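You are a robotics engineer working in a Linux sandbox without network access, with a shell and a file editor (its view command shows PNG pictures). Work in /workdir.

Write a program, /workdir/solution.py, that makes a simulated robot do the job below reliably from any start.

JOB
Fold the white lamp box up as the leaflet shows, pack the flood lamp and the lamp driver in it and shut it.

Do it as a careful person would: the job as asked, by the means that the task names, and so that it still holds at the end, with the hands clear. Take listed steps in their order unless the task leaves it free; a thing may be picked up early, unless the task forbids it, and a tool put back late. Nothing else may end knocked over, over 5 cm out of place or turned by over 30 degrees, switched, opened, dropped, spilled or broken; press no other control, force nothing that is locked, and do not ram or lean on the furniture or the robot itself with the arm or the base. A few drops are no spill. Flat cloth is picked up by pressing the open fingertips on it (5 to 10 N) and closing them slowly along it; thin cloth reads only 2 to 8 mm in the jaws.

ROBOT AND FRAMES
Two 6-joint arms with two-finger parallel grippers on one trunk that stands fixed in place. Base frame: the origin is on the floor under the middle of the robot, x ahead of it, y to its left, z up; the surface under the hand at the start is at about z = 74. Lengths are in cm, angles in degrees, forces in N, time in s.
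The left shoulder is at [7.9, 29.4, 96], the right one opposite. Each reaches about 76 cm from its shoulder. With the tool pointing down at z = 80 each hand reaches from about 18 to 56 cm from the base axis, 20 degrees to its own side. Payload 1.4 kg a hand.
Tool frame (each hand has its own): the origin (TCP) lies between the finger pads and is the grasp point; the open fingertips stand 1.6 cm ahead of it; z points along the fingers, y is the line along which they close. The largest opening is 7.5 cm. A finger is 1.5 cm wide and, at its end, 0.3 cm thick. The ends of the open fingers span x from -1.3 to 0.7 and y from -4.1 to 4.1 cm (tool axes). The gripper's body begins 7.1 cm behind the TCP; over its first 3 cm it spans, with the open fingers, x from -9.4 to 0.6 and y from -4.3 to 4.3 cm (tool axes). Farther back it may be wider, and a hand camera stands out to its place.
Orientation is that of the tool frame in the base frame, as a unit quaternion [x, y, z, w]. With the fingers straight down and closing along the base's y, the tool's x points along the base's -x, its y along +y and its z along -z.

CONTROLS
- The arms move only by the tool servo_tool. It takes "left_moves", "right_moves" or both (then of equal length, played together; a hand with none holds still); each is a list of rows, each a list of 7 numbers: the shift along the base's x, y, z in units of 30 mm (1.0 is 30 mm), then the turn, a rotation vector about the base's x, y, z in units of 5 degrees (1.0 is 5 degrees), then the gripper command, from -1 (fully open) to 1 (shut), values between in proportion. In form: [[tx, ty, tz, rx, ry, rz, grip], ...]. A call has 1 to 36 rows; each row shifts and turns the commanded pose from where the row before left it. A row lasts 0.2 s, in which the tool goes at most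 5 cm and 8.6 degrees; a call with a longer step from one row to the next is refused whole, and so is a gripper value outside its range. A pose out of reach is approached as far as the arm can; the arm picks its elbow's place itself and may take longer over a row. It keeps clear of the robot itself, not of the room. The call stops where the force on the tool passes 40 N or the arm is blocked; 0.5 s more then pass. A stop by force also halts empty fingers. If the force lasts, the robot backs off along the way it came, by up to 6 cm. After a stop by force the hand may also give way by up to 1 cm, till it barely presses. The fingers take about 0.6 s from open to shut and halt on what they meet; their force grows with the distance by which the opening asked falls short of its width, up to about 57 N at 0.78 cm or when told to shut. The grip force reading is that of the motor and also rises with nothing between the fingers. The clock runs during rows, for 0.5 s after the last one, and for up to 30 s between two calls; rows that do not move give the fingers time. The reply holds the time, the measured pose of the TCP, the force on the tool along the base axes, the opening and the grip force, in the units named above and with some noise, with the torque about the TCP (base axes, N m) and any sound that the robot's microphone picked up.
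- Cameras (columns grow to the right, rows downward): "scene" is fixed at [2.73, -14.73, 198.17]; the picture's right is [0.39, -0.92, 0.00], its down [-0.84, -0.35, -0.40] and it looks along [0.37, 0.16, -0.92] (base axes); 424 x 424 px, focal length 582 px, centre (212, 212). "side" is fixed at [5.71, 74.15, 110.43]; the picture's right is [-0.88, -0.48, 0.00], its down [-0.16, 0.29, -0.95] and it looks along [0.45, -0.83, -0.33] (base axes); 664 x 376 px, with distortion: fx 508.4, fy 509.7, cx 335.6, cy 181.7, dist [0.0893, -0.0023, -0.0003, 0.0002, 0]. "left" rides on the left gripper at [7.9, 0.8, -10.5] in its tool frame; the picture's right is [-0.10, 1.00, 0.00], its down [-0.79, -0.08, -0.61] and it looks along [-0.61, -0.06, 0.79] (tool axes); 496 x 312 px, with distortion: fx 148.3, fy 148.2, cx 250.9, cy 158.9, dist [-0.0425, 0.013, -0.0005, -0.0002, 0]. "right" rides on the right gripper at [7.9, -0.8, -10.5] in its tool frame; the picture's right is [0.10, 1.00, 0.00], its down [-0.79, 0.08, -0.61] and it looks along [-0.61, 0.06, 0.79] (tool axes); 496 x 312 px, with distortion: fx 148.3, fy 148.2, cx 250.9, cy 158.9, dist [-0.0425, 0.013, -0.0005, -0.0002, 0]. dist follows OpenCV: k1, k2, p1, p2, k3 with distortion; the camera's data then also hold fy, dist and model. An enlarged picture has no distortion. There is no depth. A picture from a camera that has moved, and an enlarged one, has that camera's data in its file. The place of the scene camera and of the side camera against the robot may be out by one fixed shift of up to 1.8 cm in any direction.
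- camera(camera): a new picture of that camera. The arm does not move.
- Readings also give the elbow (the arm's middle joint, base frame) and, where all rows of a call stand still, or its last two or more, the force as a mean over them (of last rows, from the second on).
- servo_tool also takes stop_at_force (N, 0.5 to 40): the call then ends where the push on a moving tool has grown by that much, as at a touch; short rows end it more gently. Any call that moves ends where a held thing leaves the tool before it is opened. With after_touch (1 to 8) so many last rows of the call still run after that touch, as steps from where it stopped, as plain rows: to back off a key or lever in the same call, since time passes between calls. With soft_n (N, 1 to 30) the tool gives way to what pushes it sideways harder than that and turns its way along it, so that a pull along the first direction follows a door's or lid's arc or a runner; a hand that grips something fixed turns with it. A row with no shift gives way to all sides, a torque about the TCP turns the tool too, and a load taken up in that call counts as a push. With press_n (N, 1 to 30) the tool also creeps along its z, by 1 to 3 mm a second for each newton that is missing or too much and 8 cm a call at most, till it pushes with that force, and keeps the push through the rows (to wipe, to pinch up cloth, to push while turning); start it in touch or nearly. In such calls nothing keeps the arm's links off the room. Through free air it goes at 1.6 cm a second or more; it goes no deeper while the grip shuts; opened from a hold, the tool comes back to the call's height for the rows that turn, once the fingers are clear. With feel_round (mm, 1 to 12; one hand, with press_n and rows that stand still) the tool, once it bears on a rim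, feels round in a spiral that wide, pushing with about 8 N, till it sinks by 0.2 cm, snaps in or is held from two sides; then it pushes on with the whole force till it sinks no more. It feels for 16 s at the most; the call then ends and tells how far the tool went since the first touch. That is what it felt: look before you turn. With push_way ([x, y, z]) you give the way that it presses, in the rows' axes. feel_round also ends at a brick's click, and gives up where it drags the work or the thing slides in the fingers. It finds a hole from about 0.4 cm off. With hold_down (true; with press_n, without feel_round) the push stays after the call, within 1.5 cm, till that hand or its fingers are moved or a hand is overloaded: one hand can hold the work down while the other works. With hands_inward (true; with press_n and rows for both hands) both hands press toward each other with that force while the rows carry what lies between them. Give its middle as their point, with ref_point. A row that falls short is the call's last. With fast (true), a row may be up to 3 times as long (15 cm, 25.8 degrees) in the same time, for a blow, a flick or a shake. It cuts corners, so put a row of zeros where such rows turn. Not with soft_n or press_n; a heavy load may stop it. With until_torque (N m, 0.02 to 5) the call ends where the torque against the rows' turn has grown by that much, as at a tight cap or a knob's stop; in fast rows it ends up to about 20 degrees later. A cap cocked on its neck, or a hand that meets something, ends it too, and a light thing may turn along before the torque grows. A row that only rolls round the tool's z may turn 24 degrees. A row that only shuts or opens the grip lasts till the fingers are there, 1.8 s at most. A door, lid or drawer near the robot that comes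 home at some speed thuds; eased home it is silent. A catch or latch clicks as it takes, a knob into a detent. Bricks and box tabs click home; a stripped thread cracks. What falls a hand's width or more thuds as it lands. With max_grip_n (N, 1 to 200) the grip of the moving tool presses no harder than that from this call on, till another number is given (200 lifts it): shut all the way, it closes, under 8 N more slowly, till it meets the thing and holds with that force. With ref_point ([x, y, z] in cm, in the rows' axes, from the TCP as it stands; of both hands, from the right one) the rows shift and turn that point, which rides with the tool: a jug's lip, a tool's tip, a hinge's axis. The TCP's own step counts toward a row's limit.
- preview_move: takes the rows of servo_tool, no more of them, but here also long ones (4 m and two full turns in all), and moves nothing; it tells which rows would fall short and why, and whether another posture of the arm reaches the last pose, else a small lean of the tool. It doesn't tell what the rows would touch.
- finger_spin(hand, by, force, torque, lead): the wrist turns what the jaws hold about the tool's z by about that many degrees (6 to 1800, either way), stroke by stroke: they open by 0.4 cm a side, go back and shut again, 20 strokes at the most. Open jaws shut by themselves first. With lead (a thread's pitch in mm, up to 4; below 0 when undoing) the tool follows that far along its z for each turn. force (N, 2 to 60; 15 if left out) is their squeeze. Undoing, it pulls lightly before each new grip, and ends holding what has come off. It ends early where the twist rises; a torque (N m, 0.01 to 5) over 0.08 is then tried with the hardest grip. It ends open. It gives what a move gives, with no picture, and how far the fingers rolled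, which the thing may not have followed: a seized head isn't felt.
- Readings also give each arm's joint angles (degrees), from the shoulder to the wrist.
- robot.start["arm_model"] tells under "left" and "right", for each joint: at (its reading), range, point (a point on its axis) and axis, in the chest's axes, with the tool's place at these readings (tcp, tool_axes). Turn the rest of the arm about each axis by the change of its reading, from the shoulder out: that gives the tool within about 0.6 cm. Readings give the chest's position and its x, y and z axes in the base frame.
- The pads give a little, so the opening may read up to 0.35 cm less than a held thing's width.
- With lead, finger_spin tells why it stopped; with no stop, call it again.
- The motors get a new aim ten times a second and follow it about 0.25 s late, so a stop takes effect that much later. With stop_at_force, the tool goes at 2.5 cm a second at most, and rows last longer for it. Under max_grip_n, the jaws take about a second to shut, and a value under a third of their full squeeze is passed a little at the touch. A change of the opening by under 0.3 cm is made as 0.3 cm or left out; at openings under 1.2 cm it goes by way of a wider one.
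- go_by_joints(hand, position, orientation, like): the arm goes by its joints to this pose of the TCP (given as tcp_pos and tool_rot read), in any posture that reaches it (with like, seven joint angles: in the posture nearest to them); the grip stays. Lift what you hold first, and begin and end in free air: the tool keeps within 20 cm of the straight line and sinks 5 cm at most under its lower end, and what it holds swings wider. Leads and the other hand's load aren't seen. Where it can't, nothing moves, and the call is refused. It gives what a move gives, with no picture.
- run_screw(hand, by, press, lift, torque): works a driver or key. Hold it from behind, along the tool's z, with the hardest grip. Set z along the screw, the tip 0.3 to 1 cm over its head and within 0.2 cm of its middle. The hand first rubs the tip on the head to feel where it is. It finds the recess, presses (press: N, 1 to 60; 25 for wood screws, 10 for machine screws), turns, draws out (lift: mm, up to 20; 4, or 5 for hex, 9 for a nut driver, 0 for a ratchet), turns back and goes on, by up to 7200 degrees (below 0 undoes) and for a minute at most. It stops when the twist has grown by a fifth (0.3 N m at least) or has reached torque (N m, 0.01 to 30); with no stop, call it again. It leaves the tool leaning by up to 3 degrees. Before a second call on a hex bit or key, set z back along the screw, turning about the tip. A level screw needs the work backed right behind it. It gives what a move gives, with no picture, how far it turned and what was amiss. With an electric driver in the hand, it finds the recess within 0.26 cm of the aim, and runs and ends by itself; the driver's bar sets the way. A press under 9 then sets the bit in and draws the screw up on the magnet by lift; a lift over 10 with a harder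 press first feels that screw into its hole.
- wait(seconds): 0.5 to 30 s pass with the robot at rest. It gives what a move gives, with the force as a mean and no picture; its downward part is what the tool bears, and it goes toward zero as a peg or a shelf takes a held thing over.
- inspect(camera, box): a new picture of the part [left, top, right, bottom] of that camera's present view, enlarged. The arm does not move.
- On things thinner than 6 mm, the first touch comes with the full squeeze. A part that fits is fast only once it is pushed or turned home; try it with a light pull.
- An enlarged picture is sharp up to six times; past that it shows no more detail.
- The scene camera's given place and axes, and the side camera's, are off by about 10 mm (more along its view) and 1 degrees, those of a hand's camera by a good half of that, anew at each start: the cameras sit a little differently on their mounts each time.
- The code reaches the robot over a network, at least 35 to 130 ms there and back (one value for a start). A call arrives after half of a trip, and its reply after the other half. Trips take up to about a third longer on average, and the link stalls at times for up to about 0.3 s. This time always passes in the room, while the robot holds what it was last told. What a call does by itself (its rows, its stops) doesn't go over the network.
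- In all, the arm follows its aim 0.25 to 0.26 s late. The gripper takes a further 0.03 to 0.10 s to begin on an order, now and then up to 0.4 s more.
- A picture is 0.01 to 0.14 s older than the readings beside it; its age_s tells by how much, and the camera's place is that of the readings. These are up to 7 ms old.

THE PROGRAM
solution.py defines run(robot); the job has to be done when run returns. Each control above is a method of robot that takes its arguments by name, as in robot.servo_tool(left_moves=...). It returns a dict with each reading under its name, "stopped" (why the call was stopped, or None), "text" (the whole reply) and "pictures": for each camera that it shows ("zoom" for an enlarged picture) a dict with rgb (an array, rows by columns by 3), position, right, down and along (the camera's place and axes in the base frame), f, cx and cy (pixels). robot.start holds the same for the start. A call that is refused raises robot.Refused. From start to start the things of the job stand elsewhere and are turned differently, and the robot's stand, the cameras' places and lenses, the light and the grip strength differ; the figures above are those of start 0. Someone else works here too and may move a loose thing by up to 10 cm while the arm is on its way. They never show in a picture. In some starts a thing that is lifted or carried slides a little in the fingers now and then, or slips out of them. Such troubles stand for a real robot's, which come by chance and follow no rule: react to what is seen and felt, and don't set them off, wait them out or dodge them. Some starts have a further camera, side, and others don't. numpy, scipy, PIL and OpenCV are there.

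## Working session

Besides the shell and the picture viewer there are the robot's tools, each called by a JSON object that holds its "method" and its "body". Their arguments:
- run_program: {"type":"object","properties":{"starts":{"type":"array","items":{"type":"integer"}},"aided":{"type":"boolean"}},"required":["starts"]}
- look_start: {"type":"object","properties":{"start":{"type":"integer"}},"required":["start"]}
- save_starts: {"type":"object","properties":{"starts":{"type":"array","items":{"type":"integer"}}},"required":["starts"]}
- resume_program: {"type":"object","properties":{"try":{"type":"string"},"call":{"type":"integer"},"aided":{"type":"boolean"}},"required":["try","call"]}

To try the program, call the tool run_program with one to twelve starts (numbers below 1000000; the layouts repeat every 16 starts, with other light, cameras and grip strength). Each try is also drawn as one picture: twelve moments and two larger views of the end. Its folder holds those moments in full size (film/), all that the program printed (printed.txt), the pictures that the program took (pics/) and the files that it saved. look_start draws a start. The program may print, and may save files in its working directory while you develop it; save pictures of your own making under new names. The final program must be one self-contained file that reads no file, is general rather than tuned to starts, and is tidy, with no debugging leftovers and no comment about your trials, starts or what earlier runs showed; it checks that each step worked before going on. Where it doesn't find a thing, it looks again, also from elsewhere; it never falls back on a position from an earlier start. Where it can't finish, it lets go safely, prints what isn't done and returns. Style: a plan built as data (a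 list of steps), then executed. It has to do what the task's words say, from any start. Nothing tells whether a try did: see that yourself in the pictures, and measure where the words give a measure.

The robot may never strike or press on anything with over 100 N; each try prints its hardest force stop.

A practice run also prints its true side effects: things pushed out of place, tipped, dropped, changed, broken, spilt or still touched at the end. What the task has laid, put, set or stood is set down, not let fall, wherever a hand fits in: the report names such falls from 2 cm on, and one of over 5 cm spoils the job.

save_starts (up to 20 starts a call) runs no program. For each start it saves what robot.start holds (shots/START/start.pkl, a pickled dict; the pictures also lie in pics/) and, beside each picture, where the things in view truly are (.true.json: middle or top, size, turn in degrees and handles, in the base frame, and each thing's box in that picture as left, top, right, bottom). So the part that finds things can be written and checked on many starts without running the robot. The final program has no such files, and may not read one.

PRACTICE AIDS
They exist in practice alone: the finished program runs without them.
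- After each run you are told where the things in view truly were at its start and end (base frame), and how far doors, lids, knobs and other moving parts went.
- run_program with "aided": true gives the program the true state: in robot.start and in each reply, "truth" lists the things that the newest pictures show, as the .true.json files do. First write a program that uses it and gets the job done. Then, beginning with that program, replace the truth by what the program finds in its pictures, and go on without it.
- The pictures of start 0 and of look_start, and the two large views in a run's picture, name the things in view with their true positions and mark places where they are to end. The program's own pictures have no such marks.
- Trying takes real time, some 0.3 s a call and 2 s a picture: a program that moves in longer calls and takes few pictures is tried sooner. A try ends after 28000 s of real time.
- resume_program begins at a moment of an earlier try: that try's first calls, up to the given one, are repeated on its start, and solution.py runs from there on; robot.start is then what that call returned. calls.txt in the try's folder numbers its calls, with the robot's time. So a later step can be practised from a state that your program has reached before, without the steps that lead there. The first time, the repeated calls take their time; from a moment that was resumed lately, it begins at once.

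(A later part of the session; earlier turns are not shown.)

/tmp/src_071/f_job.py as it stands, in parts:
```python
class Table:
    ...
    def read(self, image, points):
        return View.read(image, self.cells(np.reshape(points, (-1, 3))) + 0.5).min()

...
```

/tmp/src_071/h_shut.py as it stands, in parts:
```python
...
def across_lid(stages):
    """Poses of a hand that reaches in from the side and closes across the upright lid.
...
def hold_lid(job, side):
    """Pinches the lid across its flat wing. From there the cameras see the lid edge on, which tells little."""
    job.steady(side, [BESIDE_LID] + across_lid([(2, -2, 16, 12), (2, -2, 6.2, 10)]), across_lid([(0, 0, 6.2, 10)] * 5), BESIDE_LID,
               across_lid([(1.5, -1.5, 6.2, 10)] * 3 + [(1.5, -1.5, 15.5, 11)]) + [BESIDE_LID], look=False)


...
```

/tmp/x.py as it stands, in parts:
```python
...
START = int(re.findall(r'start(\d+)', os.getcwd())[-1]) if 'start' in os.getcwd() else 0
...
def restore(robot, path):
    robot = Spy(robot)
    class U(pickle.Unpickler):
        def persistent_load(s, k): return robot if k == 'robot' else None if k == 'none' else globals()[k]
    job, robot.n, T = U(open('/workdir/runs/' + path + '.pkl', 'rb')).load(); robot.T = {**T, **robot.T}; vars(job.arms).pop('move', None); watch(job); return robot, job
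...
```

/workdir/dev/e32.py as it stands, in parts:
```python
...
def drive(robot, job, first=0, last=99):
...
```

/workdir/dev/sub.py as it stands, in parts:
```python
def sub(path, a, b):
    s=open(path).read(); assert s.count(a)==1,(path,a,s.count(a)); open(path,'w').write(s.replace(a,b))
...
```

```bash
cd /workdir; cp solution.py /tmp/solution_081.py; rm -rf /tmp/src_081; cp -r src /tmp/src_081; cat dev/build.py; ls dev; cat dev/e34.py 2>/dev/null || ls dev/*34*; grep -n "hold_lid\|step 29\|^29\|call 31[0-9]" runs/081_start256/log.txt | head -20
```

```text
"""python dev/build.py [experiment] : solution.py = src parts (+ dev tools + experiment)"""
import sys, glob
parts = sorted(glob.glob('/workdir/src/*.py'))
if len(sys.argv) > 1: parts = [p for p in parts if 'zz_' not in p] + ['/workdir/dev/tools.py', f'/workdir/dev/{sys.argv[1]}.py']
open('/workdir/solution.py', 'w').write('\n\n\n'.join(open(p).read().strip('\n') for p in parts) + '\n')
compile(open('/workdir/solution.py').read(), 'solution.py', 'exec')
base.py
build.py
clr.py
cp.py
ctl.py
e1.py
e10.py
e11.py
e12.py
e13.py
e14.py
e15.py
e16.py
e17.py
e18.py
e19.py
e2.py
e20.py
e21.py
e22.py
e23.py
e24.py
e25.py
e26.py
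e27.py
e28.py
e29.py
e3.py
e30.py
e31.py
e32.py
e32a.py
e33.py
e34.py
e35.py
e36.py
e37.py
e38.py
e39.py
e4.py
e40.py
e5.py
e6.py
e7.py
e8.py
e9.py
ev.py
h.py
kin.py
lg.py
mont.py
pnp.py
rep.py
replay.py
rp.py
steps.py
sub.py
sv.py
tk.py
tk_algo.py
tools.py
top.py
ts.py
vw.py
exec(open('/workdir/dev/e32.py').read())
def fresh(robot, path, n=None):
    global JOB
    start = robot.start; robot, job = restore(robot, path); job.usual = getattr(job, 'usual', ()); JOB = job
    ahead = job.table.bare | (job.table.grid[..., 0] < job.table.edge + 20) | (np.abs(job.table.grid[..., 1]) > 40)
    job.table.room_ahead = cv2.distanceTransform(np.uint8(ahead), cv2.DIST_L2, 5)
    if n:
        robot.n = n; job.hold = None
        for a in job.arms.values(): a.note(start); a.aim = a.pose(); a.rest()
    return robot, job
def run(robot):
    if START == 140: robot, job = fresh(robot, '054_start140/cp_56'); drive(robot, job, 1, 4)
    if START == 108: robot, job = fresh(robot, '054_start108/cp_150'); drive(robot, job, 2, 4)
    if START == 127:
        robot, job = fresh(robot, '054_start127/cp_304', 320); job.box = Frame(37.9, 5.8, 16.3); job.see(); drive(robot, job, 32)
    if START == 104: robot, job = fresh(robot, '054_start104/cp_300'); job.see({'tuck': 65}, from_here=False); drive(robot, job, 30)
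16:29:34s   r[-35.8 -14.1   3.7]e[ 0.  -0.2 -0.1]F[ 0  0 -2] box 44.1 5.0 63 t0 
284:290:589s   l[-0.2  2.3  4.3]e[-0.1 -0.   0.2]F[ 1  0 -1] box 39.2 0.4 -3 t0 front=89 back=89 lfe=89 lbe=90 lo=90 lt=90 li=90 rfe=89 rbe=89 ro=90 rt=91 ri=88
285:291:590s   l[-1.6  1.7 11. ]e[ 0.2 -0.6  1. ]F[1 1 0] box 39.2 0.4 -3 t0 front=89 back=89 lfe=89 lbe=90 lo=90 lt=90 li=90 rfe=89 rbe=89 ro=90 rt=91 ri=88
286:292:592s   l[-6.9 23.1 15.8]e[ 0.7 -0.2 -0.2]F[-2  2  1] r[ -4.9 -24.7  16.3]e[ 0.  -0.1  0.3]F[-1 -1  2] box 39.2 0.4 -3 t0 front=89 back=89 lfe=89 lbe=90 lo=90 lt=90 li=90 rfe=89 rbe=89 ro=90 rt=91 ri=88
287:294:592s SAW (38.2,0.3,-3.1) err -0.9 -0.0 -0.3 tuck+13 0.002/0.78
288:294:592s SEE box 39.2 0.4 -3 t0 front=89 back=89 lfe=89 lbe=90 lo=90 lt=90 li=90 rfe=89 rbe=89 ro=90 rt=91 ri=88
289:294:592s CP after 27 box 39.2 0.4 -3 t0 front=89 back=89 lfe=89 lbe=90 lo=90 lt=90 li=90 rfe=89 rbe=89 ro=90 rt=91 ri=88
290:295:592s DO 28 pack the lamp driver
291:296:594s   l[-7.4 23.3 15.9]e[ 0.1 -0.1 -0.1]F[-1  1  0] r[ -4.8 -24.7  16.3]e[ 0.  -0.1  0.3]F[ 0  0 -1] box 39.2 0.4 -3 t0 front=89 back=89 lfe=89 lbe=90 lo=90 lt=90 li=90 rfe=89 rbe=89 ro=90 rt=91 ri=88
292:298:594s SAW (38.2,0.2,-3.0) err -0.9 -0.0 -0.2 tuck+15 lw+5 rw+5 0.002/0.78
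293:298:594s SEE box 39.2 0.4 -3 t0 front=89 back=89 lfe=89 lbe=90 lo=90 lt=90 li=90 rfe=89 rbe=89 ro=90 rt=91 ri=88
```

```bash
cd /workdir; cat src/z_run.py src/zz_run.py; ls runs/081_start256 | head -80
```

```text
class Step(NamedTuple):
    """What is to be done, how, and by what it is known to be done; needs: the steps whose results each try relies on."""
    title: str
    action: Callable
    done: Callable
    tries: int = 3
    needs: tuple = ()


def at_least(angle, *names):
    return lambda job: sum(job.angles[name] for name in names) >= angle


SQUARE = Step('set the box square before the robot', square_box, square)


def parking_step(name):
    return Step(f'set the {name} aside', partial(park, name=name), partial(parked, name=name), 8)


def wall_steps():
    lay = Step('lay the flat box crosswise', place_blank, blank_placed, 10)
    end = Step('lift the end of the lid', flick_tuck, at_least(15, 'back', 'lid', 'tuck'), 6)
    back = Step('raise the back wall', lift_back, at_least(30, 'back'), 3, (end,))
    front = Step('raise the front wall', flick_front, at_least(24, 'front'), 6)
    both = Step('fold the front and back walls up', fold_front_and_back, lambda job: min(job.angles['front'], job.angles['back']) > 62, 2)
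    return [lay, end, back, front, both, SQUARE]


def ear_step(side, wall):
    name = f'{NAME[side]} {wall} ear'
    return Step(f'fold the {name} in', partial(fold_ear, side=side, wall=wall), at_least(76, name), 3, (SQUARE,))


def side_steps(side):
    name = f'{NAME[side]} side wall'
    outer, top, inner = (f'{NAME[side]} {part}' for part in ('outer', 'top', 'inner'))
    front = Step('set the front wall upright', partial(right_front, side=side), at_least(85, 'front'), 3, (SQUARE,))
    back = Step('set the back wall upright', partial(right_back, side=side), at_least(85, 'back'), 3, (SQUARE,))
    end = Step(f'lift the end of the {name}', partial(flick_side, side=side), at_least(20, outer, top, inner), 6, (SQUARE,))
    lift = Step(f'raise the {name}', partial(lift_side, side=side), at_least(30, outer), 3, (end, SQUARE))
    crease = Step(f'crease the top of the {name}', partial(crease_top, side=side), at_least(72, top, inner), 2, (SQUARE,))
    stand = Step(f'stand the {name} up', partial(stand_side, side=side), at_least(38, outer), 2, (SQUARE,))
    roll = Step(f'roll the {name} over the ears', partial(roll_side, side=side), at_least(250, outer, top, inner), 4, (stand, SQUARE))
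    lock = Step(f'lock the {name}', partial(press_home, side=side), lambda job: side in job.locked, 2, (roll,))
    return [front, back, end, lift, crease, roll, lock]


def packing_step(name):
    return Step(f'pack the {name}', partial(pack, name=name), lambda job: name in job.packed, 6, (parking_step(name),))


def lid_steps():
    left, right = (Step(f'fold the {NAME[side]} wing in', partial(fold_wing, side=side), at_least(80, f'{NAME[side]} wing'), 4, (SQUARE,))
                   for side in (LEFT, RIGHT))
    tuck = Step('fold the tuck flap', fold_tuck, at_least(50, 'tuck'), 3, (SQUARE,))
    return [left, tuck, right, Step('shut the lid', shut_lid, at_least(85, 'lid'), 3, (left, tuck, right, SQUARE))]


def make_plan():
    return [Step('find the flat box', survey, lambda job: job.table is not None, 2),
            parking_step(DRIVER), parking_step(LAMP),
            *wall_steps(),
            *(ear_step(side, wall) for side in (LEFT, RIGHT) for wall in ('back', 'front')),
            *side_steps(RIGHT), *side_steps(LEFT),
            packing_step(LAMP), packing_step(DRIVER),
            *lid_steps()]


def carry_out(job, step):
    for _ in range(step.tries):
        if step.done(job):
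            return
        for earlier in step.needs:
            carry_out(job, earlier)
        step.action(job)
    if job.usual and not step.done(job):
        job.see(job.usual, from_here=False)
    if not step.done(job):
        raise Trouble(f'could not {step.title}')
def leave(job):
    """Sets down what is carried, lets go and draws both hands clear."""
    with suppress(Trouble):
        job.let_go()
    for side, arm in job.arms.items():
        with suppress(Trouble):
            if arm.gap > arm.aim.gap + 2:
                job.go({side: [arm.aim._replace(tip=vec(*arm.aim.tip[:2], TABLE + 0.8))]}, step=0.5, stop_at_force=10)
            drop_hold(job, side)
            job.go({side: [job.stand_by(side)]})


def run(robot):
    job, plan = Job(robot), make_plan()
    for number, step in enumerate(plan):
        try:
            carry_out(job, step)
        except Trouble as trouble:
            leave(job)
            print(f'Stopped: {trouble}. Not done:', '; '.join(later.title for later in plan[number:]))
            return
    print('The box is folded up, packed and shut.')
calls.txt
cp_101.pkl
cp_113.pkl
cp_119.pkl
cp_132.pkl
cp_143.pkl
cp_149.pkl
cp_159.pkl
cp_164.pkl
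cp_175.pkl
cp_180.pkl
cp_191.pkl
cp_196.pkl
cp_203.pkl
cp_209.pkl
cp_216.pkl
cp_229.pkl
cp_242.pkl
cp_248.pkl
cp_256.pkl
cp_271.pkl
cp_294.pkl
cp_314.pkl
cp_344.pkl
cp_349.pkl
cp_362.pkl
cp_378.pkl
cp_47.pkl
cp_55.pkl
cp_93.pkl
film
film.png
joints.pkl
log.txt
pics
printed.txt
solution.py
v_106_left1.pkl
v_106_right1.pkl
v_113_left1.pkl
v_113_right1.pkl
v_119_left1.pkl
v_119_right1.pkl
v_125_left1.pkl
v_125_right1.pkl
v_132_left1.pkl
v_132_right1.pkl
v_143_left1.pkl
v_143_right1.pkl
v_149_left1.pkl
v_149_right1.pkl
v_154_left1.pkl
v_154_right1.pkl
v_159_left1.pkl
v_159_right1.pkl
v_164_left1.pkl
v_164_right1.pkl
v_170_left1.pkl
v_170_right1.pkl
v_175_left1.pkl
v_175_right1.pkl
v_180_left1.pkl
v_180_right1.pkl
v_186_left1.pkl
v_186_right1.pkl
v_191_left1.pkl
v_191_right1.pkl
v_196_left1.pkl
v_196_right1.pkl
v_203_left1.pkl
v_203_right1.pkl
v_209_left1.pkl
v_209_right1.pkl
v_216_left1.pkl
v_216_right1.pkl
v_229_left1.pkl
v_229_right1.pkl
v_235_left1.pkl
v_235_right1.pkl
v_242_left1.pkl
```

```bash
cd /workdir; python - <<'E'
exec(open('dev/sub.py').read())
sub('src/h_shut.py', "across_lid([(2, -2, 16, 12), (2, -2, 6.2, 10)])", "across_lid([(2.2, -3.2, 16, 12), (2.2, -3.2, 6.2, 10)])")
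E
cat > dev/e41.py <<'E'
exec(open('/workdir/dev/e32.py').read())
def fresh(robot, path, n=None):
    global JOB
    start = robot.start; robot, job = restore(robot, path); job.usual = getattr(job, 'usual', ()); JOB = job
    return robot, job
def run(robot):
    if START == 256: robot, job = fresh(robot, '081_start256/cp_314'); drive(robot, job, 29, 32)
    if START == 258: robot, job = fresh(robot, '081_start258/cp_296'); drive(robot, job, 29, 32)
E
cat dev/e32.py | head -60; cat dev/e38.py; grep -n "def steady" -A25 src/f_job.py; python dev/build.py e41; sed -n '/DO 29/,/CP after 29/p' runs/081_start256/log.txt | cut -c1-200 | head -50
```

```text
import traceback
_see, _agrees = Job.see, Fit.agrees
def agrees(fit):
    ok = _agrees(fit); fit.quality = fit.shares(); QUAL.append(f'{fit.quality[0]:.3f}/{fit.quality[1]:.2f}' + ('' if ok else '!'))
    for p in fit.pictures: keep(p.view, NAME[p.view.side] + str(len(QUAL)), JOB)
    return ok
Fit.agrees = agrees
def logged_see(job, *a, **k):
    r = job.robot; QUAL.clear(); true = r.box()
    if true and not hasattr(job, 'gauge'): job.gauge = Frame(*job.box.to_base(true.from_base(BASE.origin))[:2], job.box.yaw - true.yaw)
    try: _see(job, *a, **k)
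    finally:
        true = r.box()
        if true:
            t = job.gauge.moved(true.x, true.y, true.yaw); A = r.angles(); d = {n: job.angles[n] - A[n] for n in A}
            for s in NAME.values():
                if s + ' top' in d and s + ' inner' in d: d[s + ' inner'] += d.pop(s + ' top')
            r.say('SAW', fr(job.box), f'err {job.box.x - t.x:.1f} {job.box.y - t.y:.1f} {wrap(job.box.yaw - t.yaw):.1f}', *[f'{short(n)}{v:+.0f}' for n, v in d.items() if abs(v) > 4.5], *QUAL); r.say('SEE', r.state())
        else: r.say('SAW', fr(job.box), *[f'{short(n)}:{v:.0f}' for n, v in job.angles.items() if abs(v) > 4.5], *QUAL)
Job.see = logged_see; QUAL = []
def drive(robot, job, first=0, last=99):
    global JOB; JOB = job
    plan = make_plan(); titles = [s.title for s in plan]
    def logged(step, k):
        def action(job):
            robot.say('DO', k, step.title); robot.step = k; sabotage(job, k, step); step.action(job)
        return step._replace(action=action, needs=tuple(logged(n, k) for n in step.needs))
    for k, step in list(enumerate(plan))[first:last]:
        try:
            carry_out(job, logged(step, k))
        except Trouble as t:
            robot.say('FAILED', k, step.title, t, robot.state()); checkpoint(job, 'failed'); return
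        except Exception:
            robot.say('CRASH', traceback.format_exc()); return
        if k == 0: robot.say('blank', fr(job.box), 'true', fr(robot.box()), 'edge', job.table.edge, 'goal', fr(job.goal), len(job.eyes.sightings), {short(n): (fr(i.frame), robot.T.get(n, {}).get('centre')) for n, i in job.items.items()})
        if k >= 2 and robot.n != getattr(robot, 'last_cp', None): checkpoint(job, f'after {k}'); robot.last_cp = robot.n
    robot.say('ALL DONE', robot.state())
def sabotage(job, k, step): pass
def run(robot):
    robot = Spy(robot); job = Job(robot); watch(job); drive(robot, job)
exec(open('/workdir/dev/e34.py').read())
def run(robot):
    robot, job = fresh(robot, '074_start239/cp_157', 164)
    job.box = Frame(38.5, -0.6, -4.6)
    pin = job.arms[LEFT]; pin.aim = pin.aim._replace(push=vec(0, 0, -15)); pin.rows([pin.aim])
    job.hold = HOLD(job)
    job.angles.update({'right outer': 50, 'right top': 2, 'right inner': 59})
    job.see(); drive(robot, job, 17, 18)
def HOLD(job):
    x, y, yaw, ahead, out = CLEAR_OF_WALLS
    way_in = [BESIDE_BOX] + [(x + back * sin(ahead), y + across * sin(out) - 0.3 * (z > 1), z, yaw, ahead, out) for z, back, across in ((13, 5, 4), (5, 2, 0), (1, 0, 0))]
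    return Hold(LEFT, way_in, [job.box.pose(LEFT, *p) for p in way_in[::-1]], job.box)
132:    def steady(self, side, way_in, grip, other, way_out=None, turned=0, look=True):
133-        """One hand takes hold of the box, unless it has that hold already, while the other goes to its own start.
134-
135-        The poses are given in the box frame, turned by this angle.
136-        """
137-        for _ in range(3):
138-            if self.holds(side, way_in):
139-                return
140-            self.let_go()
141-            frame = self.box.moved(0, 0, turned)
142-            self.go({side: way_in[:-1], -side: [other]}, frame)
143-            self.go({side: way_in[-1:]}, frame, step=2)
144-            self.go({side: grip}, frame, step=0.45, max_grip_n=20)
145-            self.hold = Hold(side, way_in, [frame.pose(side, *pose) for pose in way_out or way_in[::-1]], self.box)
146-            if look:
147-                self.see()
148-        if not self.holds(side, way_in):
149-            raise Trouble('the box gets away from the hand that is to steady it')
150-
151-    def let_go(self):
152-        """The hand that steadies the box leaves it."""
153-        if self.hold:
154-            hold, self.hold = self.hold, None
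155-            self.go({hold.side: hold.way_out}, step=3, max_grip_n=200)
314:616s DO 29 fold the left wing in
315:622s   r[  5.1 -16.3  11.6]e[-0.  -0.3 -0.4]F[-1  0  1] l[ 1.9 20.8 15. ]e[-0.1 -0.2 -0. ]F[-1  0  0] box 39.1 0.3 -3 t0 front=89 back=89 lfe=89 lbe=90 lo=90 lt=90 li=90 rfe=89 rbe=89 ro=90 rt=91 
316:624s   r[ 5.4 -6.2 10. ]e[ 0.3 -0.   0. ]F[0 0 1] box 38.6 5.8 7 t0 front=89 back=89 lfe=89 lbe=90 lo=90 lt=90 li=90 rfe=89 rbe=89 ro=90 rt=91 ri=88
317:628s   r[ 5.6 -6.2  9.8]e[ 0.5 -0.  -0.2]F[-1  0  0] box 38.6 5.9 7 t0 front=89 back=89 lfe=89 lbe=90 lo=90 lt=90 li=90 rfe=89 rbe=89 rw=1 ro=90 rt=91 ri=88
318:629s   l[ 7.4 15.8 10.3]e[-0.2  0.3 -0.2]F[-1 -1  0] box 38.6 5.9 7 t0 front=89 back=89 lfe=89 lbe=90 lo=90 lt=90 li=90 rfe=89 rbe=89 rw=1 ro=90 rt=91 ri=88
319:631s   l[ 7.5 11.1  9.9]e[-0.1 -0.1  0.1]F[2 2 0] box 38.6 5.9 7 t0 front=89 back=90 lfe=89 lbe=90 lo=90 lt=90 li=90 rfe=89 rbe=89 rw=1 ro=90 rt=91 ri=88
320:637s   l[ 4.9  4.5 10.1]e[ 0.2 -0.4  0.3]F[ 0  0 -1] box 36.4 4.7 14 t0 front=89 back=91 lid=1 tuck=1 lfe=89 lbe=90 lw=1 lo=90 lt=89 li=90 rfe=90 rbe=90 ro=90 rt=91 ri=88
321:641s   l[ 2.2 20.8 15.2]e[ 0.1 -0.2  0.2]F[1 0 0] box 36.2 4.7 15 t0 front=89 back=91 lid=2 tuck=1 lfe=89 lbe=90 lw=1 lo=90 lt=89 li=90 rfe=90 rbe=90 ro=90 rt=91 ri=88
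322:644s   l[-3.2 21.4 14. ]e[-0.2 -0.   0. ]F[1 0 0] box 36.2 4.7 15 t0 front=89 back=91 lid=2 tuck=1 lfe=89 lbe=90 lw=1 lo=90 lt=89 li=90 rfe=90 rbe=90 ro=90 rt=91 ri=88
325:650s   r[  2.4 -20.7  15.3]e[0.4 0.3 0.3]F[ 1  0 -1] box 36.2 4.7 15 t0 front=89 back=90 lid=-2 tuck=1 lfe=90 lbe=90 lw=1 lo=90 lt=89 li=90 rfe=90 rbe=90 rw=-1 ro=90 rt=91 ri=88
326:654s   l[-7.4 23.4 16. ]e[ 0.1 -0.1 -0. ]F[-2  0 -1] r[ -5.  -24.5  16. ]e[ 0. -0. -0.]F[-2  0  0] box 36.2 4.7 15 t0 front=89 back=90 lid=-2 tuck=1 lfe=90 lbe=90 lw=1 lo=90 lt=89 li=90 rfe=90 rbe
328:654s SAW (35.5,4.5,14.6) err -0.6 -0.1 -0.6 tuck+13 lw+8 0.020/0.57! 0.002/0.81
328:654s SEE box 36.2 4.7 15 t0 front=89 back=90 lid=-2 tuck=1 lfe=90 lbe=90 lw=1 lo=90 lt=89 li=90 rfe=90 rbe=90 rw=-1 ro=90 rt=91 ri=88
328:654s DO 29 set the box square before the robot
329:668s   l[-5.8  3.4  7.6]e[-0.6  0.4 -0.4]F[0 0 1] r[-11.2 -37.1  16.2]e[-0.  -0.2  0.2]F[-3  1  0] box 36.2 4.7 15 t0 front=90 back=90 lid=-2 tuck=1 lfe=90 lbe=90 lw=1 lo=90 lt=89 li=90 rfe=90 rbe
330:671s   l[-5.5  2.7  4. ]e[-0.1 -0.2 -0. ]F[0 1 3] box 35.6 4.5 15 t0 front=89 back=90 lid=-1 tuck=1 lfe=90 lbe=90 lw=1 lo=90 lt=89 li=90 rfe=89 rbe=90 rw=-1 ro=90 rt=91 ri=88
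331:676s   l[-0.2 -2.1  9.3]e[ 0.5 -0.2  0.3]F[-1  0  0] box 40.3 -0.2 -3 t0 front=90 back=90 tuck=1 lfe=90 lbe=90 lw=1 lo=90 lt=89 li=90 rfe=90 rbe=90 rw=-1 ro=90 rt=91 ri=88
332:678s   l[ 1.4 11.5 12.9]e[-0.1  0.  -0.1]F[ 1 -1 -1] r[-10.5 -26.8  16. ]e[ 0.1 -0.1 -0. ]F[2 0 0] box 40.3 -0.2 -3 t0 front=90 back=90 tuck=1 lfe=90 lbe=90 lw=1 lo=90 lt=89 li=90 rfe=90 rbe=90 rw
334:678s SAW (39.8,-0.1,-2.1) err -0.4 0.2 0.7 tuck+11 lw+7 rw+5 0.001/0.83
334:678s SEE box 40.3 -0.2 -3 t0 front=90 back=90 tuck=1 lfe=90 lbe=90 lw=1 lo=90 lt=89 li=90 rfe=90 rbe=90 rw=-1 ro=90 rt=91 ri=88
334:678s DO 29 fold the left wing in
335:684s   r[  5.  -16.1  11.9]e[-0.1 -0.1 -0.1]F[-1  1  1] l[ 1.9 21.  15. ]e[-0.1 -0.   0. ]F[-2 -1  0] box 40.3 -0.2 -3 t0 front=90 back=90 tuck=1 lfe=90 lbe=90 lw=1 lo=90 lt=89 li=90 rfe=90 rbe=90
336:686s   r[ 5.3 -6.1 10. ]e[ 0.2  0.1 -0. ]F[ 0 -1  1] box 40.3 -0.2 -3 t0 front=90 back=90 tuck=1 lfe=90 lbe=90 lw=1 lo=90 lt=89 li=90 rfe=90 rbe=90 rw=-1 ro=90 rt=91 ri=88
337:690s   r[ 5.6 -6.   9.9]e[ 0.5  0.2 -0.1]F[0 0 3] box 40.3 -0.2 -3 t0 front=90 back=90 tuck=1 lfe=90 lbe=90 lw=1 lo=90 lt=89 li=90 rfe=90 rbe=90 rw=-1 ro=90 rt=91 ri=88
338:692s   l[ 7.3 15.5 10.4]e[-0.3 -0.  -0.1]F[-2 -1  1] box 40.4 -0.2 -3 t0 front=90 back=90 tuck=1 lfe=90 lbe=90 lw=1 lo=90 lt=89 li=90 rfe=90 rbe=90 rw=-1 ro=90 rt=91 ri=88
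339:693s   l[ 7.5 11.1 10. ]e[-0.1 -0.1  0.2]F[ 3  0 -1] box 40.4 -0.2 -3 t0 front=90 back=90 tuck=1 lfe=90 lbe=90 lw=1 lo=90 lt=89 li=90 rfe=90 rbe=90 rw=-1 ro=90 rt=91 ri=88
340:699s   l[ 4.8  4.5 10. ]e[ 0.  -0.5  0.2]F[-2  0 -1] box 40.2 -0.2 -2 t0 front=90 back=90 tuck=1 lfe=90 lbe=90 lw=165 lo=90 lt=89 li=90 rfe=90 rbe=90 ro=90 rt=91 ri=88
341:703s   l[ 2.2 20.5 15.3]e[ 0.1 -0.5  0.3]F[0 0 0] box 40.2 -0.2 -3 t0 front=90 back=90 tuck=1 lfe=90 lbe=90 lw=90 lo=90 lt=89 li=90 rfe=90 rbe=90 ro=90 rt=91 ri=88
342:706s   l[-3.1 21.3 14. ]e[-0.1 -0.2 -0. ]F[1 0 0] box 40.2 -0.1 -2 t0 front=90 back=90 tuck=1 lfe=90 lbe=90 lw=90 lo=90 lt=89 li=90 rfe=90 rbe=90 ro=90 rt=91 ri=88
344:706s SAW (39.9,-0.2,-1.9) err -0.2 0.0 -0.1 tuck+8 rw+5 0.001/0.77
344:706s SEE box 40.2 -0.1 -2 t0 front=90 back=90 tuck=1 lfe=90 lbe=90 lw=90 lo=90 lt=89 li=90 rfe=90 rbe=90 ro=90 rt=91 ri=88
344:706s CP after 29 box 40.2 -0.1 -2 t0 front=90 back=90 tuck=1 lfe=90 lbe=90 lw=90 lo=90 lt=89 li=90 rfe=90 rbe=90 ro=90 rt=91 ri=88
```

{"method": "resume_program", "body": {"try": "081_start256", "call": 314, "aided": true}}

```text
start 256: the program ran to its end; ended at 686 s after 28 calls; force stops 0; side effects: sales box front is still touched; picture: runs/082_start256/film.png
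truly, at the start (base frame, cm): white lamp box middle [44.1, 5.0, 74.1], turned -27.0 degrees; flood lamp middle [42.2, 34.8, 75.2], turned 115.0 degrees; white lamp box inside top [44.3, 5.4, 74.2], turned -27.0 degrees; lamp driver middle [49.5, -24.1, 74.9], turned 42.0 degrees; red lead middle [32.9, 66.9, 74.3]; red plug middle [42.1, 64.7, 74.6], turned -90.0 degrees; red plug middle [42.1, 69.3, 74.6], turned -90.0 degrees; white lamp box left front ear middle [31.1, 2.6, 74.1], turned to -0.0 degrees (shut 90.0, open 0.0); white lamp box front wall middle [40.5, -2.3, 74.1], turned to 0.0 degrees (shut 90.0, open 0.0); white lamp box left outer wall middle [33.7, 10.3, 74.1], turned to -0.0 degrees (shut 90.0, open 0.0); white lamp box left wall top middle [30.7, 11.8, 74.1], turned to -0.0 degrees (shut 90.0, open 0.0); white lamp box left inner wall middle [27.8, 13.2, 74.1], turned to -0.0 degrees (shut 90.0, open 0.0); white lamp box right front ear middle [50.0, -6.9, 74.1], turned to -0.0 degrees (shut 90.0, open 0.0); white lamp box left back ear middle [38.3, 17.0, 74.1], turned to 0.0 degrees (shut 90.0, open 0.0); white lamp box back wall middle [47.8, 12.4, 74.1], turned to -0.0 degrees (shut 90.0, open 0.0); white lamp box right outer wall middle [54.6, -0.2, 74.1], turned to -0.0 degrees (shut 90.0, open 0.0)
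truly, at the end (base frame, cm): white lamp box middle [39.1, 0.5, 74.1], turned -92.0 degrees; flood lamp middle [38.7, 2.6, 75.4], turned 178.0 degrees; white lamp box inside top [39.5, 0.5, 74.2], turned -92.0 degrees; lamp driver middle [38.3, -2.9, 75.1], turned -1.0 degrees; white lamp box left front ear middle [36.5, 9.0, 77.0], turned to 89.5 degrees (shut 90.0, open 0.0); white lamp box front wall middle [33.9, 0.7, 77.2], turned to 89.8 degrees (shut 90.0, open 0.0); white lamp box left wall top middle [39.4, 8.9, 80.3], turned to 89.2 degrees (shut 90.0, open 0.0); white lamp box left inner wall middle [39.4, 8.6, 77.3], turned to 90.1 degrees (shut 90.0, open 0.0); white lamp box left outer wall middle [39.4, 9.1, 77.2], turned to 89.6 degrees (shut 90.0, open 0.0); white lamp box left back ear middle [42.2, 8.8, 77.0], turned to 89.5 degrees (shut 90.0, open 0.0); white lamp box left lid wing middle [42.1, 8.0, 85.4], turned to 93.0 degrees (shut 90.0, open 0.0); white lamp box back wall middle [44.1, 0.3, 77.2], turned to 90.1 degrees (shut 90.0, open 0.0); white lamp box lid middle [44.2, 0.3, 85.3], turned to -0.3 degrees (shut 90.0, open 0.0); white lamp box right front ear middle [35.9, -7.7, 77.0], turned to 89.5 degrees (shut 90.0, open 0.0); white lamp box right inner wall middle [38.8, -7.6, 77.3], turned to 88.6 degrees (shut 90.0, open 0.0); white lamp box right wall top middle [38.7, -7.9, 80.3], turned to 90.7 degrees (shut 90.0, open 0.0)
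truly, parts that move: white lamp box left front ear turns from 90 (shut) to 0 (open) degrees: -0 at the start, -27.5 to 170.4 on the way, 89.5 at the end; white lamp box front wall turns from 90 (shut) to 0 (open) degrees: 0 at the start, 0 to 153.1 on the way, 89.8 at the end; white lamp box left outer wall turns from 90 (shut) to 0 (open) degrees: -0 at the start, -0 to 90.5 on the way, 89.6 at the end; white lamp box left wall top turns from 90 (shut) to 0 (open) degrees: -0 at the start, -0.7 to 92.9 on the way, 89.2 at the end; white lamp box left inner wall turns from 90 (shut) to 0 (open) degrees: -0 at the start, -0 to 107.2 on the way, 90.1 at the end; white lamp box right front ear turns from 90 (shut) to 0 (open) degrees: -0 at the start, -27.5 to 166.3 on the way, 89.5 at the end; white lamp box left back ear turns from 90 (shut) to 0 (open) degrees: 0 at the start, -27.5 to 172 on the way, 89.5 at the end; white lamp box back wall turns from 90 (shut) to 0 (open) degrees: -0 at the start, -0 to 152.6 on the way, 90.1 at the end
```

{"method": "resume_program", "body": {"try": "081_start258", "call": 296, "aided": true}}

```text
start 258: the program ran to its end; ended at 628 s after 28 calls; force stops 1, the hardest at 40 N; side effects: sales box front is still touched; picture: runs/083_start258/film.png
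truly, at the start (base frame, cm): white lamp box middle [36.3, -2.1, 74.1], turned -51.0 degrees; flood lamp middle [41.8, 35.8, 75.2], turned 142.0 degrees; white lamp box inside top [36.6, -1.8, 74.2], turned -51.0 degrees; lamp driver middle [49.4, -25.0, 74.9], turned -168.0 degrees; white lamp box left wall top middle [26.8, 9.5, 74.1], turned to -0.0 degrees (shut 90.0, open 0.0); white lamp box left back ear middle [35.8, 11.2, 74.1], turned to 0.0 degrees (shut 90.0, open 0.0); white lamp box left outer wall middle [28.9, 6.9, 74.1], turned to -0.0 degrees (shut 90.0, open 0.0); white lamp box left inner wall middle [24.7, 12.0, 74.1], turned to -0.0 degrees (shut 90.0, open 0.0); white lamp box left lid wing middle [42.5, 16.1, 74.1], turned to 0.0 degrees (shut 90.0, open 0.0); white lamp box left front ear middle [23.4, 1.0, 74.1], turned to -0.0 degrees (shut 90.0, open 0.0); white lamp box back wall middle [42.6, 3.1, 74.1], turned to -0.0 degrees (shut 90.0, open 0.0); white lamp box lid middle [48.9, 8.2, 74.1], turned to -0.0 degrees (shut 90.0, open 0.0); white lamp box front wall middle [30.0, -7.3, 74.1], turned to 0.0 degrees (shut 90.0, open 0.0); white lamp box tuck flap middle [54.9, 13.2, 74.1], turned to -0.0 degrees (shut 90.0, open 0.0); white lamp box right back ear middle [49.2, -5.2, 74.1], turned to 0.0 degrees (shut 90.0, open 0.0); white lamp box right outer wall middle [43.7, -11.1, 74.1], turned to -0.0 degrees (shut 90.0, open 0.0)
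truly, at the end (base frame, cm): white lamp box middle [39.1, 1.2, 74.1], turned -91.0 degrees; flood lamp middle [38.4, 3.6, 75.4], turned 178.0 degrees; white lamp box inside top [39.5, 1.2, 74.2], turned -91.0 degrees; lamp driver middle [38.7, -2.7, 75.1], turned 179.0 degrees; white lamp box left front ear middle [36.4, 9.6, 77.1], turned to 89.4 degrees (shut 90.0, open 0.0); white lamp box front wall middle [34.0, 1.3, 77.2], turned to 89.4 degrees (shut 90.0, open 0.0); white lamp box left wall top middle [39.3, 9.5, 80.3], turned to 93.7 degrees (shut 90.0, open 0.0); white lamp box left inner wall middle [39.3, 9.3, 77.2], turned to 85.6 degrees (shut 90.0, open 0.0); white lamp box left outer wall middle [39.3, 9.8, 77.2], turned to 89.6 degrees (shut 90.0, open 0.0); white lamp box left back ear middle [42.2, 9.5, 77.0], turned to 89.5 degrees (shut 90.0, open 0.0); white lamp box left lid wing middle [42.1, 8.8, 85.4], turned to 90.1 degrees (shut 90.0, open 0.0); white lamp box back wall middle [44.2, 1.0, 77.2], turned to 90.0 degrees (shut 90.0, open 0.0); white lamp box lid middle [44.3, 1.0, 85.3], turned to -0.7 degrees (shut 90.0, open 0.0); white lamp box right front ear middle [36.0, -7.1, 77.1], turned to 89.5 degrees (shut 90.0, open 0.0); white lamp box right inner wall middle [38.9, -6.9, 77.2], turned to 85.1 degrees (shut 90.0, open 0.0); white lamp box right wall top middle [38.9, -7.2, 80.3], turned to 94.2 degrees (shut 90.0, open 0.0)
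truly, parts that move: white lamp box left wall top turns from 90 (shut) to 0 (open) degrees: -0 at the start, -0.6 to 101 on the way, 93.7 at the end; white lamp box left back ear turns from 90 (shut) to 0 (open) degrees: 0 at the start, -27.2 to 170.3 on the way, 89.5 at the end; white lamp box left outer wall turns from 90 (shut) to 0 (open) degrees: -0 at the start, -0 to 90.5 on the way, 89.6 at the end; white lamp box left inner wall turns from 90 (shut) to 0 (open) degrees: -0 at the start, -0.1 to 103.5 on the way, 85.6 at the end; white lamp box left lid wing turns from 90 (shut) to 0 (open) degrees: 0 at the start, -0.1 to 164.6 on the way, 90.1 at the end; white lamp box left front ear turns from 90 (shut) to 0 (open) degrees: -0 at the start, -30.8 to 169.3 on the way, 89.4 at the end; white lamp box back wall turns from 90 (shut) to 0 (open) degrees: -0 at the start, -0 to 151.9 on the way, 90 at the end; white lamp box lid turns from 90 (shut) to 0 (open) degrees: -0 at the start, -2.9 to 2.4 on the way, -0.7 at the end
```

```bash
cd /workdir; for r in 082_start256 083_start258; do echo == $r; cut -c1-110 runs/$r/log.txt | head -50; done
```

```text
== 082_start256
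314:0s DO 29 fold the left wing in
315:621s   r[  5.7 -16.3  11.8]e[ 0.1 -0.3 -0.2]F[-2  0  1] l[ 2.  20.8 15.1]e[-0.  -0.2  0.1]F[-2  0  0] box 
316:623s   r[ 5.7 -6.2  9.8]e[ 0.1  0.  -0.2]F[0 0 0] box 39.1 0.3 -3 t0 front=89 back=89 lfe=89 lbe=90 lo=90 
317:625s   r[ 5.4 -6.2 10.1]e[ 0.3 -0.   0.1]F[ 0  1 -2] box 39.1 0.3 -3 t0 front=89 back=89 lfe=89 lbe=90 lo=
318:626s   l[ 7.6 15.6 10. ]e[-0.   0.1 -0.5]F[-2 -1  1] box 38.8 0.3 -4 t0 front=89 back=91 lfe=89 lbe=90 lo=
319:628s   l[ 7.6 11.2 10. ]e[-0.  -0.   0.2]F[ 2  1 -1] box 38.8 0.3 -4 t0 front=89 back=91 lfe=89 lbe=90 lo=
320:634s   l[ 4.9  4.5 10. ]e[ 0.1 -0.4  0.2]F[-2  0  0] box 38.5 0.4 -3 t0 front=89 back=90 lfe=89 lbe=90 lw=
321:638s   l[ 1.9 20.8 15.2]e[-0.1 -0.2  0.2]F[0 0 0] box 38.5 0.4 -3 t0 front=90 back=90 lfe=89 lbe=90 lw=93 
322:641s   l[-3.1 21.6 13.9]e[-0.1  0.1 -0.1]F[1 0 0] box 38.5 0.4 -3 t0 front=90 back=90 lfe=89 lbe=90 lw=93 
324:641s SAW (38.2,0.4,-2.3) err -0.2 0.1 0.5 tuck+14 rw+6 0.002/0.75
324:641s SEE box 38.5 0.4 -3 t0 front=90 back=90 lfe=89 lbe=90 lw=93 lo=90 lt=89 li=90 rfe=89 rbe=90 rw=1 ro=9
324:641s CP after 29 box 38.5 0.4 -3 t0 front=90 back=90 lfe=89 lbe=90 lw=93 lo=90 lt=89 li=90 rfe=89 rbe=90 r
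324:641s DO 30 fold the tuck flap
325:647s   l[ 6.7  1.8 20.5]e[-0.1 -0.2  0.3]F[ 2 -1  1] box 38.5 0.4 -3 t0 front=90 back=90 lfe=89 lbe=90 lw=
326:650s   l[ 2.   2.  14.6]e[0.6 0.  0.4]F[-3  1  4] box 38.5 0.4 -3 t0 front=90 back=90 lid=1 tuck=122 lfe=8
327:654s   l[ 0.  17.1 21.9]e[ 0.   0.1 -0.1]F[-2  0 -1] box 38.5 0.4 -3 t0 front=90 back=90 lid=1 tuck=65 lfe
329:654s SAW (38.3,0.5,-2.9) err -0.1 0.2 -0.1 rw+5 0.002/0.78
329:654s SEE box 38.5 0.4 -3 t0 front=90 back=90 lid=1 tuck=65 lfe=89 lbe=90 lw=93 lo=90 lt=89 li=90 rfe=89 rb
329:654s CP after 30 box 38.5 0.4 -3 t0 front=90 back=90 lid=1 tuck=65 lfe=89 lbe=90 lw=93 lo=90 lt=89 li=90 r
329:654s DO 31 fold the right wing in
330:659s   r[  2.2 -21.3  15.2]e[0.2 0.  0.2]F[0 0 0] box 38.5 0.4 -3 t0 front=90 back=90 lid=1 tuck=65 lfe=89
331:663s   l[-5.3  6.2  8.7]e[-0.2 -0.  -0.3]F[-1  1  1] r[  2.5 -21.1  15. ]e[ 0.5 -0.2  0. ]F[ 2 -1  0] box 
332:665s   l[-5.   4.3  4.3]e[ 0.1  0.3 -0.2]F[0 0 0] box 38.5 0.4 -3 t0 front=90 back=90 lid=1 tuck=65 lfe=89
333:668s   l[-4.8  4.1  4.3]e[ 0.3  0.1 -0.2]F[-1  0  2] box 39.0 0.5 -2 t0 front=90 back=90 lid=1 tuck=65 lfe
335:668s SAW (38.6,0.4,-2.3) err -0.3 0.1 -0.5 0.000/0.67
335:668s SEE box 39.0 0.5 -2 t0 front=90 back=90 lid=1 tuck=65 lfe=90 lbe=90 lw=93 lo=90 lt=89 li=90 rfe=90 rb
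336:671s   r[  7.2 -15.4  10. ]e[-0.4  0.1 -0.5]F[-1  0 -1] box 39.0 0.5 -2 t0 front=90 back=90 lid=1 tuck=65 
337:672s   r[  7.5 -11.1   9.6]e[-0.1  0.1 -0.2]F[ 2  0 -1] box 39.0 0.5 -2 t0 front=90 back=90 lid=1 tuck=65 
338:678s   r[ 5.  -4.6 10. ]e[0.3 0.3 0.2]F[ 0 -2  1] box 39.1 0.5 -2 t0 front=90 back=90 tuck=65 lfe=90 lbe=9
339:682s   r[  2.1 -21.   15.1]e[ 0.1 -0.   0.1]F[ 0  0 -1] box 39.1 0.5 -2 t0 front=90 back=90 tuck=65 lfe=90
340:686s   r[ -3.1 -21.6  14.1]e[-0.1 -0.1  0.1]F[ 2 -1  1] box 39.1 0.5 -2 t0 front=90 back=90 tuck=65 lfe=90
342:686s SAW (38.7,0.6,-2.5) err -0.3 0.2 -0.7 rw-74 0.000/0.79
342:686s SEE box 39.1 0.5 -2 t0 front=90 back=90 tuck=65 lfe=90 lbe=90 lw=93 lo=90 lt=89 li=90 rfe=90 rbe=90 r
342:686s CP after 31 box 39.1 0.5 -2 t0 front=90 back=90 tuck=65 lfe=90 lbe=90 lw=93 lo=90 lt=89 li=90 rfe=90 
342:686s ALL DONE box 39.1 0.5 -2 t0 front=90 back=90 tuck=65 lfe=90 lbe=90 lw=93 lo=90 lt=89 li=90 rfe=90 rbe
== 083_start258
296:0s DO 29 fold the left wing in
297:564s   r[  5.5 -16.2  11.8]e[-0.1 -0.2 -0.2]F[-1  0  1] l[ 1.9 21.  14.9]e[-0.1 -0.  -0.1]F[-2 -1  0] box 
298:566s   r[ 5.3 -6.4 10.1]e[-0.3 -0.2  0.1]F[0 0 1] box 39.3 1.0 -3 t0 front=89 back=89 tuck=-1 lfe=89 lbe=8
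299:568s   r[ 5.3 -6.3 10.2]e[ 0.2 -0.1  0.2]F[ 2  0 -1] box 39.3 1.0 -3 t0 front=89 back=89 tuck=-1 lfe=89 lb
300:570s   l[ 7.4 15.5 10. ]e[-0.2  0.1 -0.5]F[-2 -1  1] box 39.0 1.0 -3 t0 front=89 back=91 lfe=89 lbe=90 lo=
301:572s   l[ 7.4 11.1  9.8]e[-0.2 -0.1  0. ]F[ 2  1 -1] box 39.0 1.0 -3 t0 front=89 back=91 lfe=89 lbe=90 lo=
302:577s   l[ 4.5  4.5 10. ]e[-0.2 -0.4  0.2]F[-2  1  1] box 38.7 1.0 -2 t0 front=89 back=90 lfe=89 lbe=90 lw=
303:582s   l[ 2.1 20.9 15.1]e[ 0.1 -0.1  0.1]F[ 0  0 -1] box 38.7 1.0 -3 t0 front=90 back=90 lfe=89 lbe=90 lw=
304:585s   l[-3.2 21.4 14. ]e[-0.2 -0.1  0. ]F[2 0 0] box 38.7 1.0 -3 t0 front=90 back=90 lfe=89 lbe=90 lw=90 
306:585s SAW (39.2,1.1,-2.2) err -0.1 0.2 0.9 tuck+17 rw+5 0.001/0.70
306:585s SEE box 38.7 1.0 -3 t0 front=90 back=90 lfe=89 lbe=90 lw=90 lo=90 lt=94 li=85 rfe=90 rbe=90 rw=1 ro=9
306:585s CP after 29 box 38.7 1.0 -3 t0 front=90 back=90 lfe=89 lbe=90 lw=90 lo=90 lt=94 li=85 rfe=90 rbe=90 r
306:585s DO 30 fold the tuck flap
307:590s   l[ 6.2  2.  20.2]e[-0.2  0.  -0.1]F[ 2 -1  1] box 38.7 1.0 -3 t0 front=90 back=90 lfe=89 lbe=90 lw=
308:593s   l[ 1.8  2.3 14.7]e[0.6 0.2 0.5]F[-4  2  4] box 38.6 1.1 -2 t0 front=90 back=90 tuck=124 lfe=89 lbe=
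309:597s   l[ 0.2 17.1 22. ]e[ 0.2  0.1 -0. ]F[-2  0  0] box 38.6 1.1 -3 t0 front=90 back=90 lid=1 tuck=66 lfe
311:597s SAW (39.2,1.2,-2.3) err 0.1 0.2 0.8 rw+6 0.000/0.75
311:597s SEE box 38.6 1.1 -3 t0 front=90 back=90 lid=1 tuck=66 lfe=89 lbe=90 lw=90 lo=90 lt=94 li=85 rfe=90 rb
311:597s CP after 30 box 38.6 1.1 -3 t0 front=90 back=90 lid=1 tuck=66 lfe=89 lbe=90 lw=90 lo=90 lt=94 li=85 r
311:597s DO 31 fold the right wing in
312:602s   r[  2.1 -21.5  15.4]e[ 0.4 -0.   0.4]F[-1  1 -1] box 38.6 1.1 -3 t0 front=90 back=90 lid=1 tuck=66 
313:606s   l[-5.5  6.   8.9]e[-0.4 -0.3 -0.1]F[-1 -1  0] r[  2.3 -21.2  15. ]e[ 0.3 -0.2 -0. ]F[-2  0  1] box 
314:607s   l[-5.3  4.   4.2]e[-0.2 -0.  -0.3]F[0 0 0] box 38.6 1.1 -3 t0 front=90 back=90 lid=1 tuck=66 lfe=90
315:610s   l[-5.1  3.9  4.2]e[-0.  -0.1 -0.3]F[0 0 4] box 39.0 1.1 -2 t0 front=90 back=90 tuck=66 lfe=90 lbe=9
317:610s SAW (39.4,0.9,-2.2) err -0.1 -0.1 -0.1 0.002/0.67
317:610s SEE box 39.0 1.1 -2 t0 front=90 back=90 tuck=66 lfe=90 lbe=90 lw=90 lo=90 lt=94 li=86 rfe=90 rbe=90 r
318:613s   r[  7.4 -15.7  10. ]e[-0.2 -0.2 -0.5]F[-2  1  0] box 39.0 1.1 -2 t0 front=90 back=90 tuck=66 lfe=90
319:615s   r[  7.5 -11.2   9.7]e[-0.1 -0.  -0.1]F[ 1  0 -1] box 39.0 1.1 -2 t0 front=90 back=90 tuck=66 lfe=90
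320:620s   r[ 4.9 -4.7  9.9]e[0.2 0.2 0.1]F[-2 -1  0] box 39.1 1.2 -1 t0 front=89 back=90 tuck=66 lfe=90 lbe=9
321:625s   r[  2.  -21.1  15.1]e[ 0.  -0.1  0.1]F[0 0 0] box 39.1 1.2 -1 t0 front=89 back=90 tuck=66 lfe=90 lb
322:628s   r[ -3.3 -21.5  13.9]e[-0.3 -0.  -0.1]F[1 0 0] box 39.1 1.2 -1 t0 front=89 back=90 tuck=66 lfe=89 lb
324:628s SAW (39.4,1.0,-2.1) err -0.3 -0.1 -1.1 rw-76 0.003/0.76
324:628s SEE box 39.1 1.2 -1 t0 front=89 back=90 tuck=66 lfe=89 lbe=90 lw=90 lo=90 lt=94 li=86 rfe=90 rbe=90 r
324:628s CP after 31 box 39.1 1.2 -1 t0 front=89 back=90 tuck=66 lfe=89 lbe=90 lw=90 lo=90 lt=94 li=86 rfe=90 
324:628s ALL DONE box 39.1 1.2 -1 t0 front=89 back=90 tuck=66 lfe=89 lbe=90 lw=90 lo=90 lt=94 li=86 rfe=90 rbe
```

```bash
cd /workdir; python dev/build.py; md5sum solution.py; wc solution.py; cp solution.py /tmp/solution_084.py; rm -rf /tmp/src_084; cp -r src /tmp/src_084; grep -n "open(\|pickle\|truth\|START\|#" solution.py | head -20; python -m pyflakes solution.py 2>&1 | head
```

```text
aaca51cf2c631bf972d47504219a31c0  solution.py
 1870 12006 93890 solution.py
python3.13: No module named pyflakes
```

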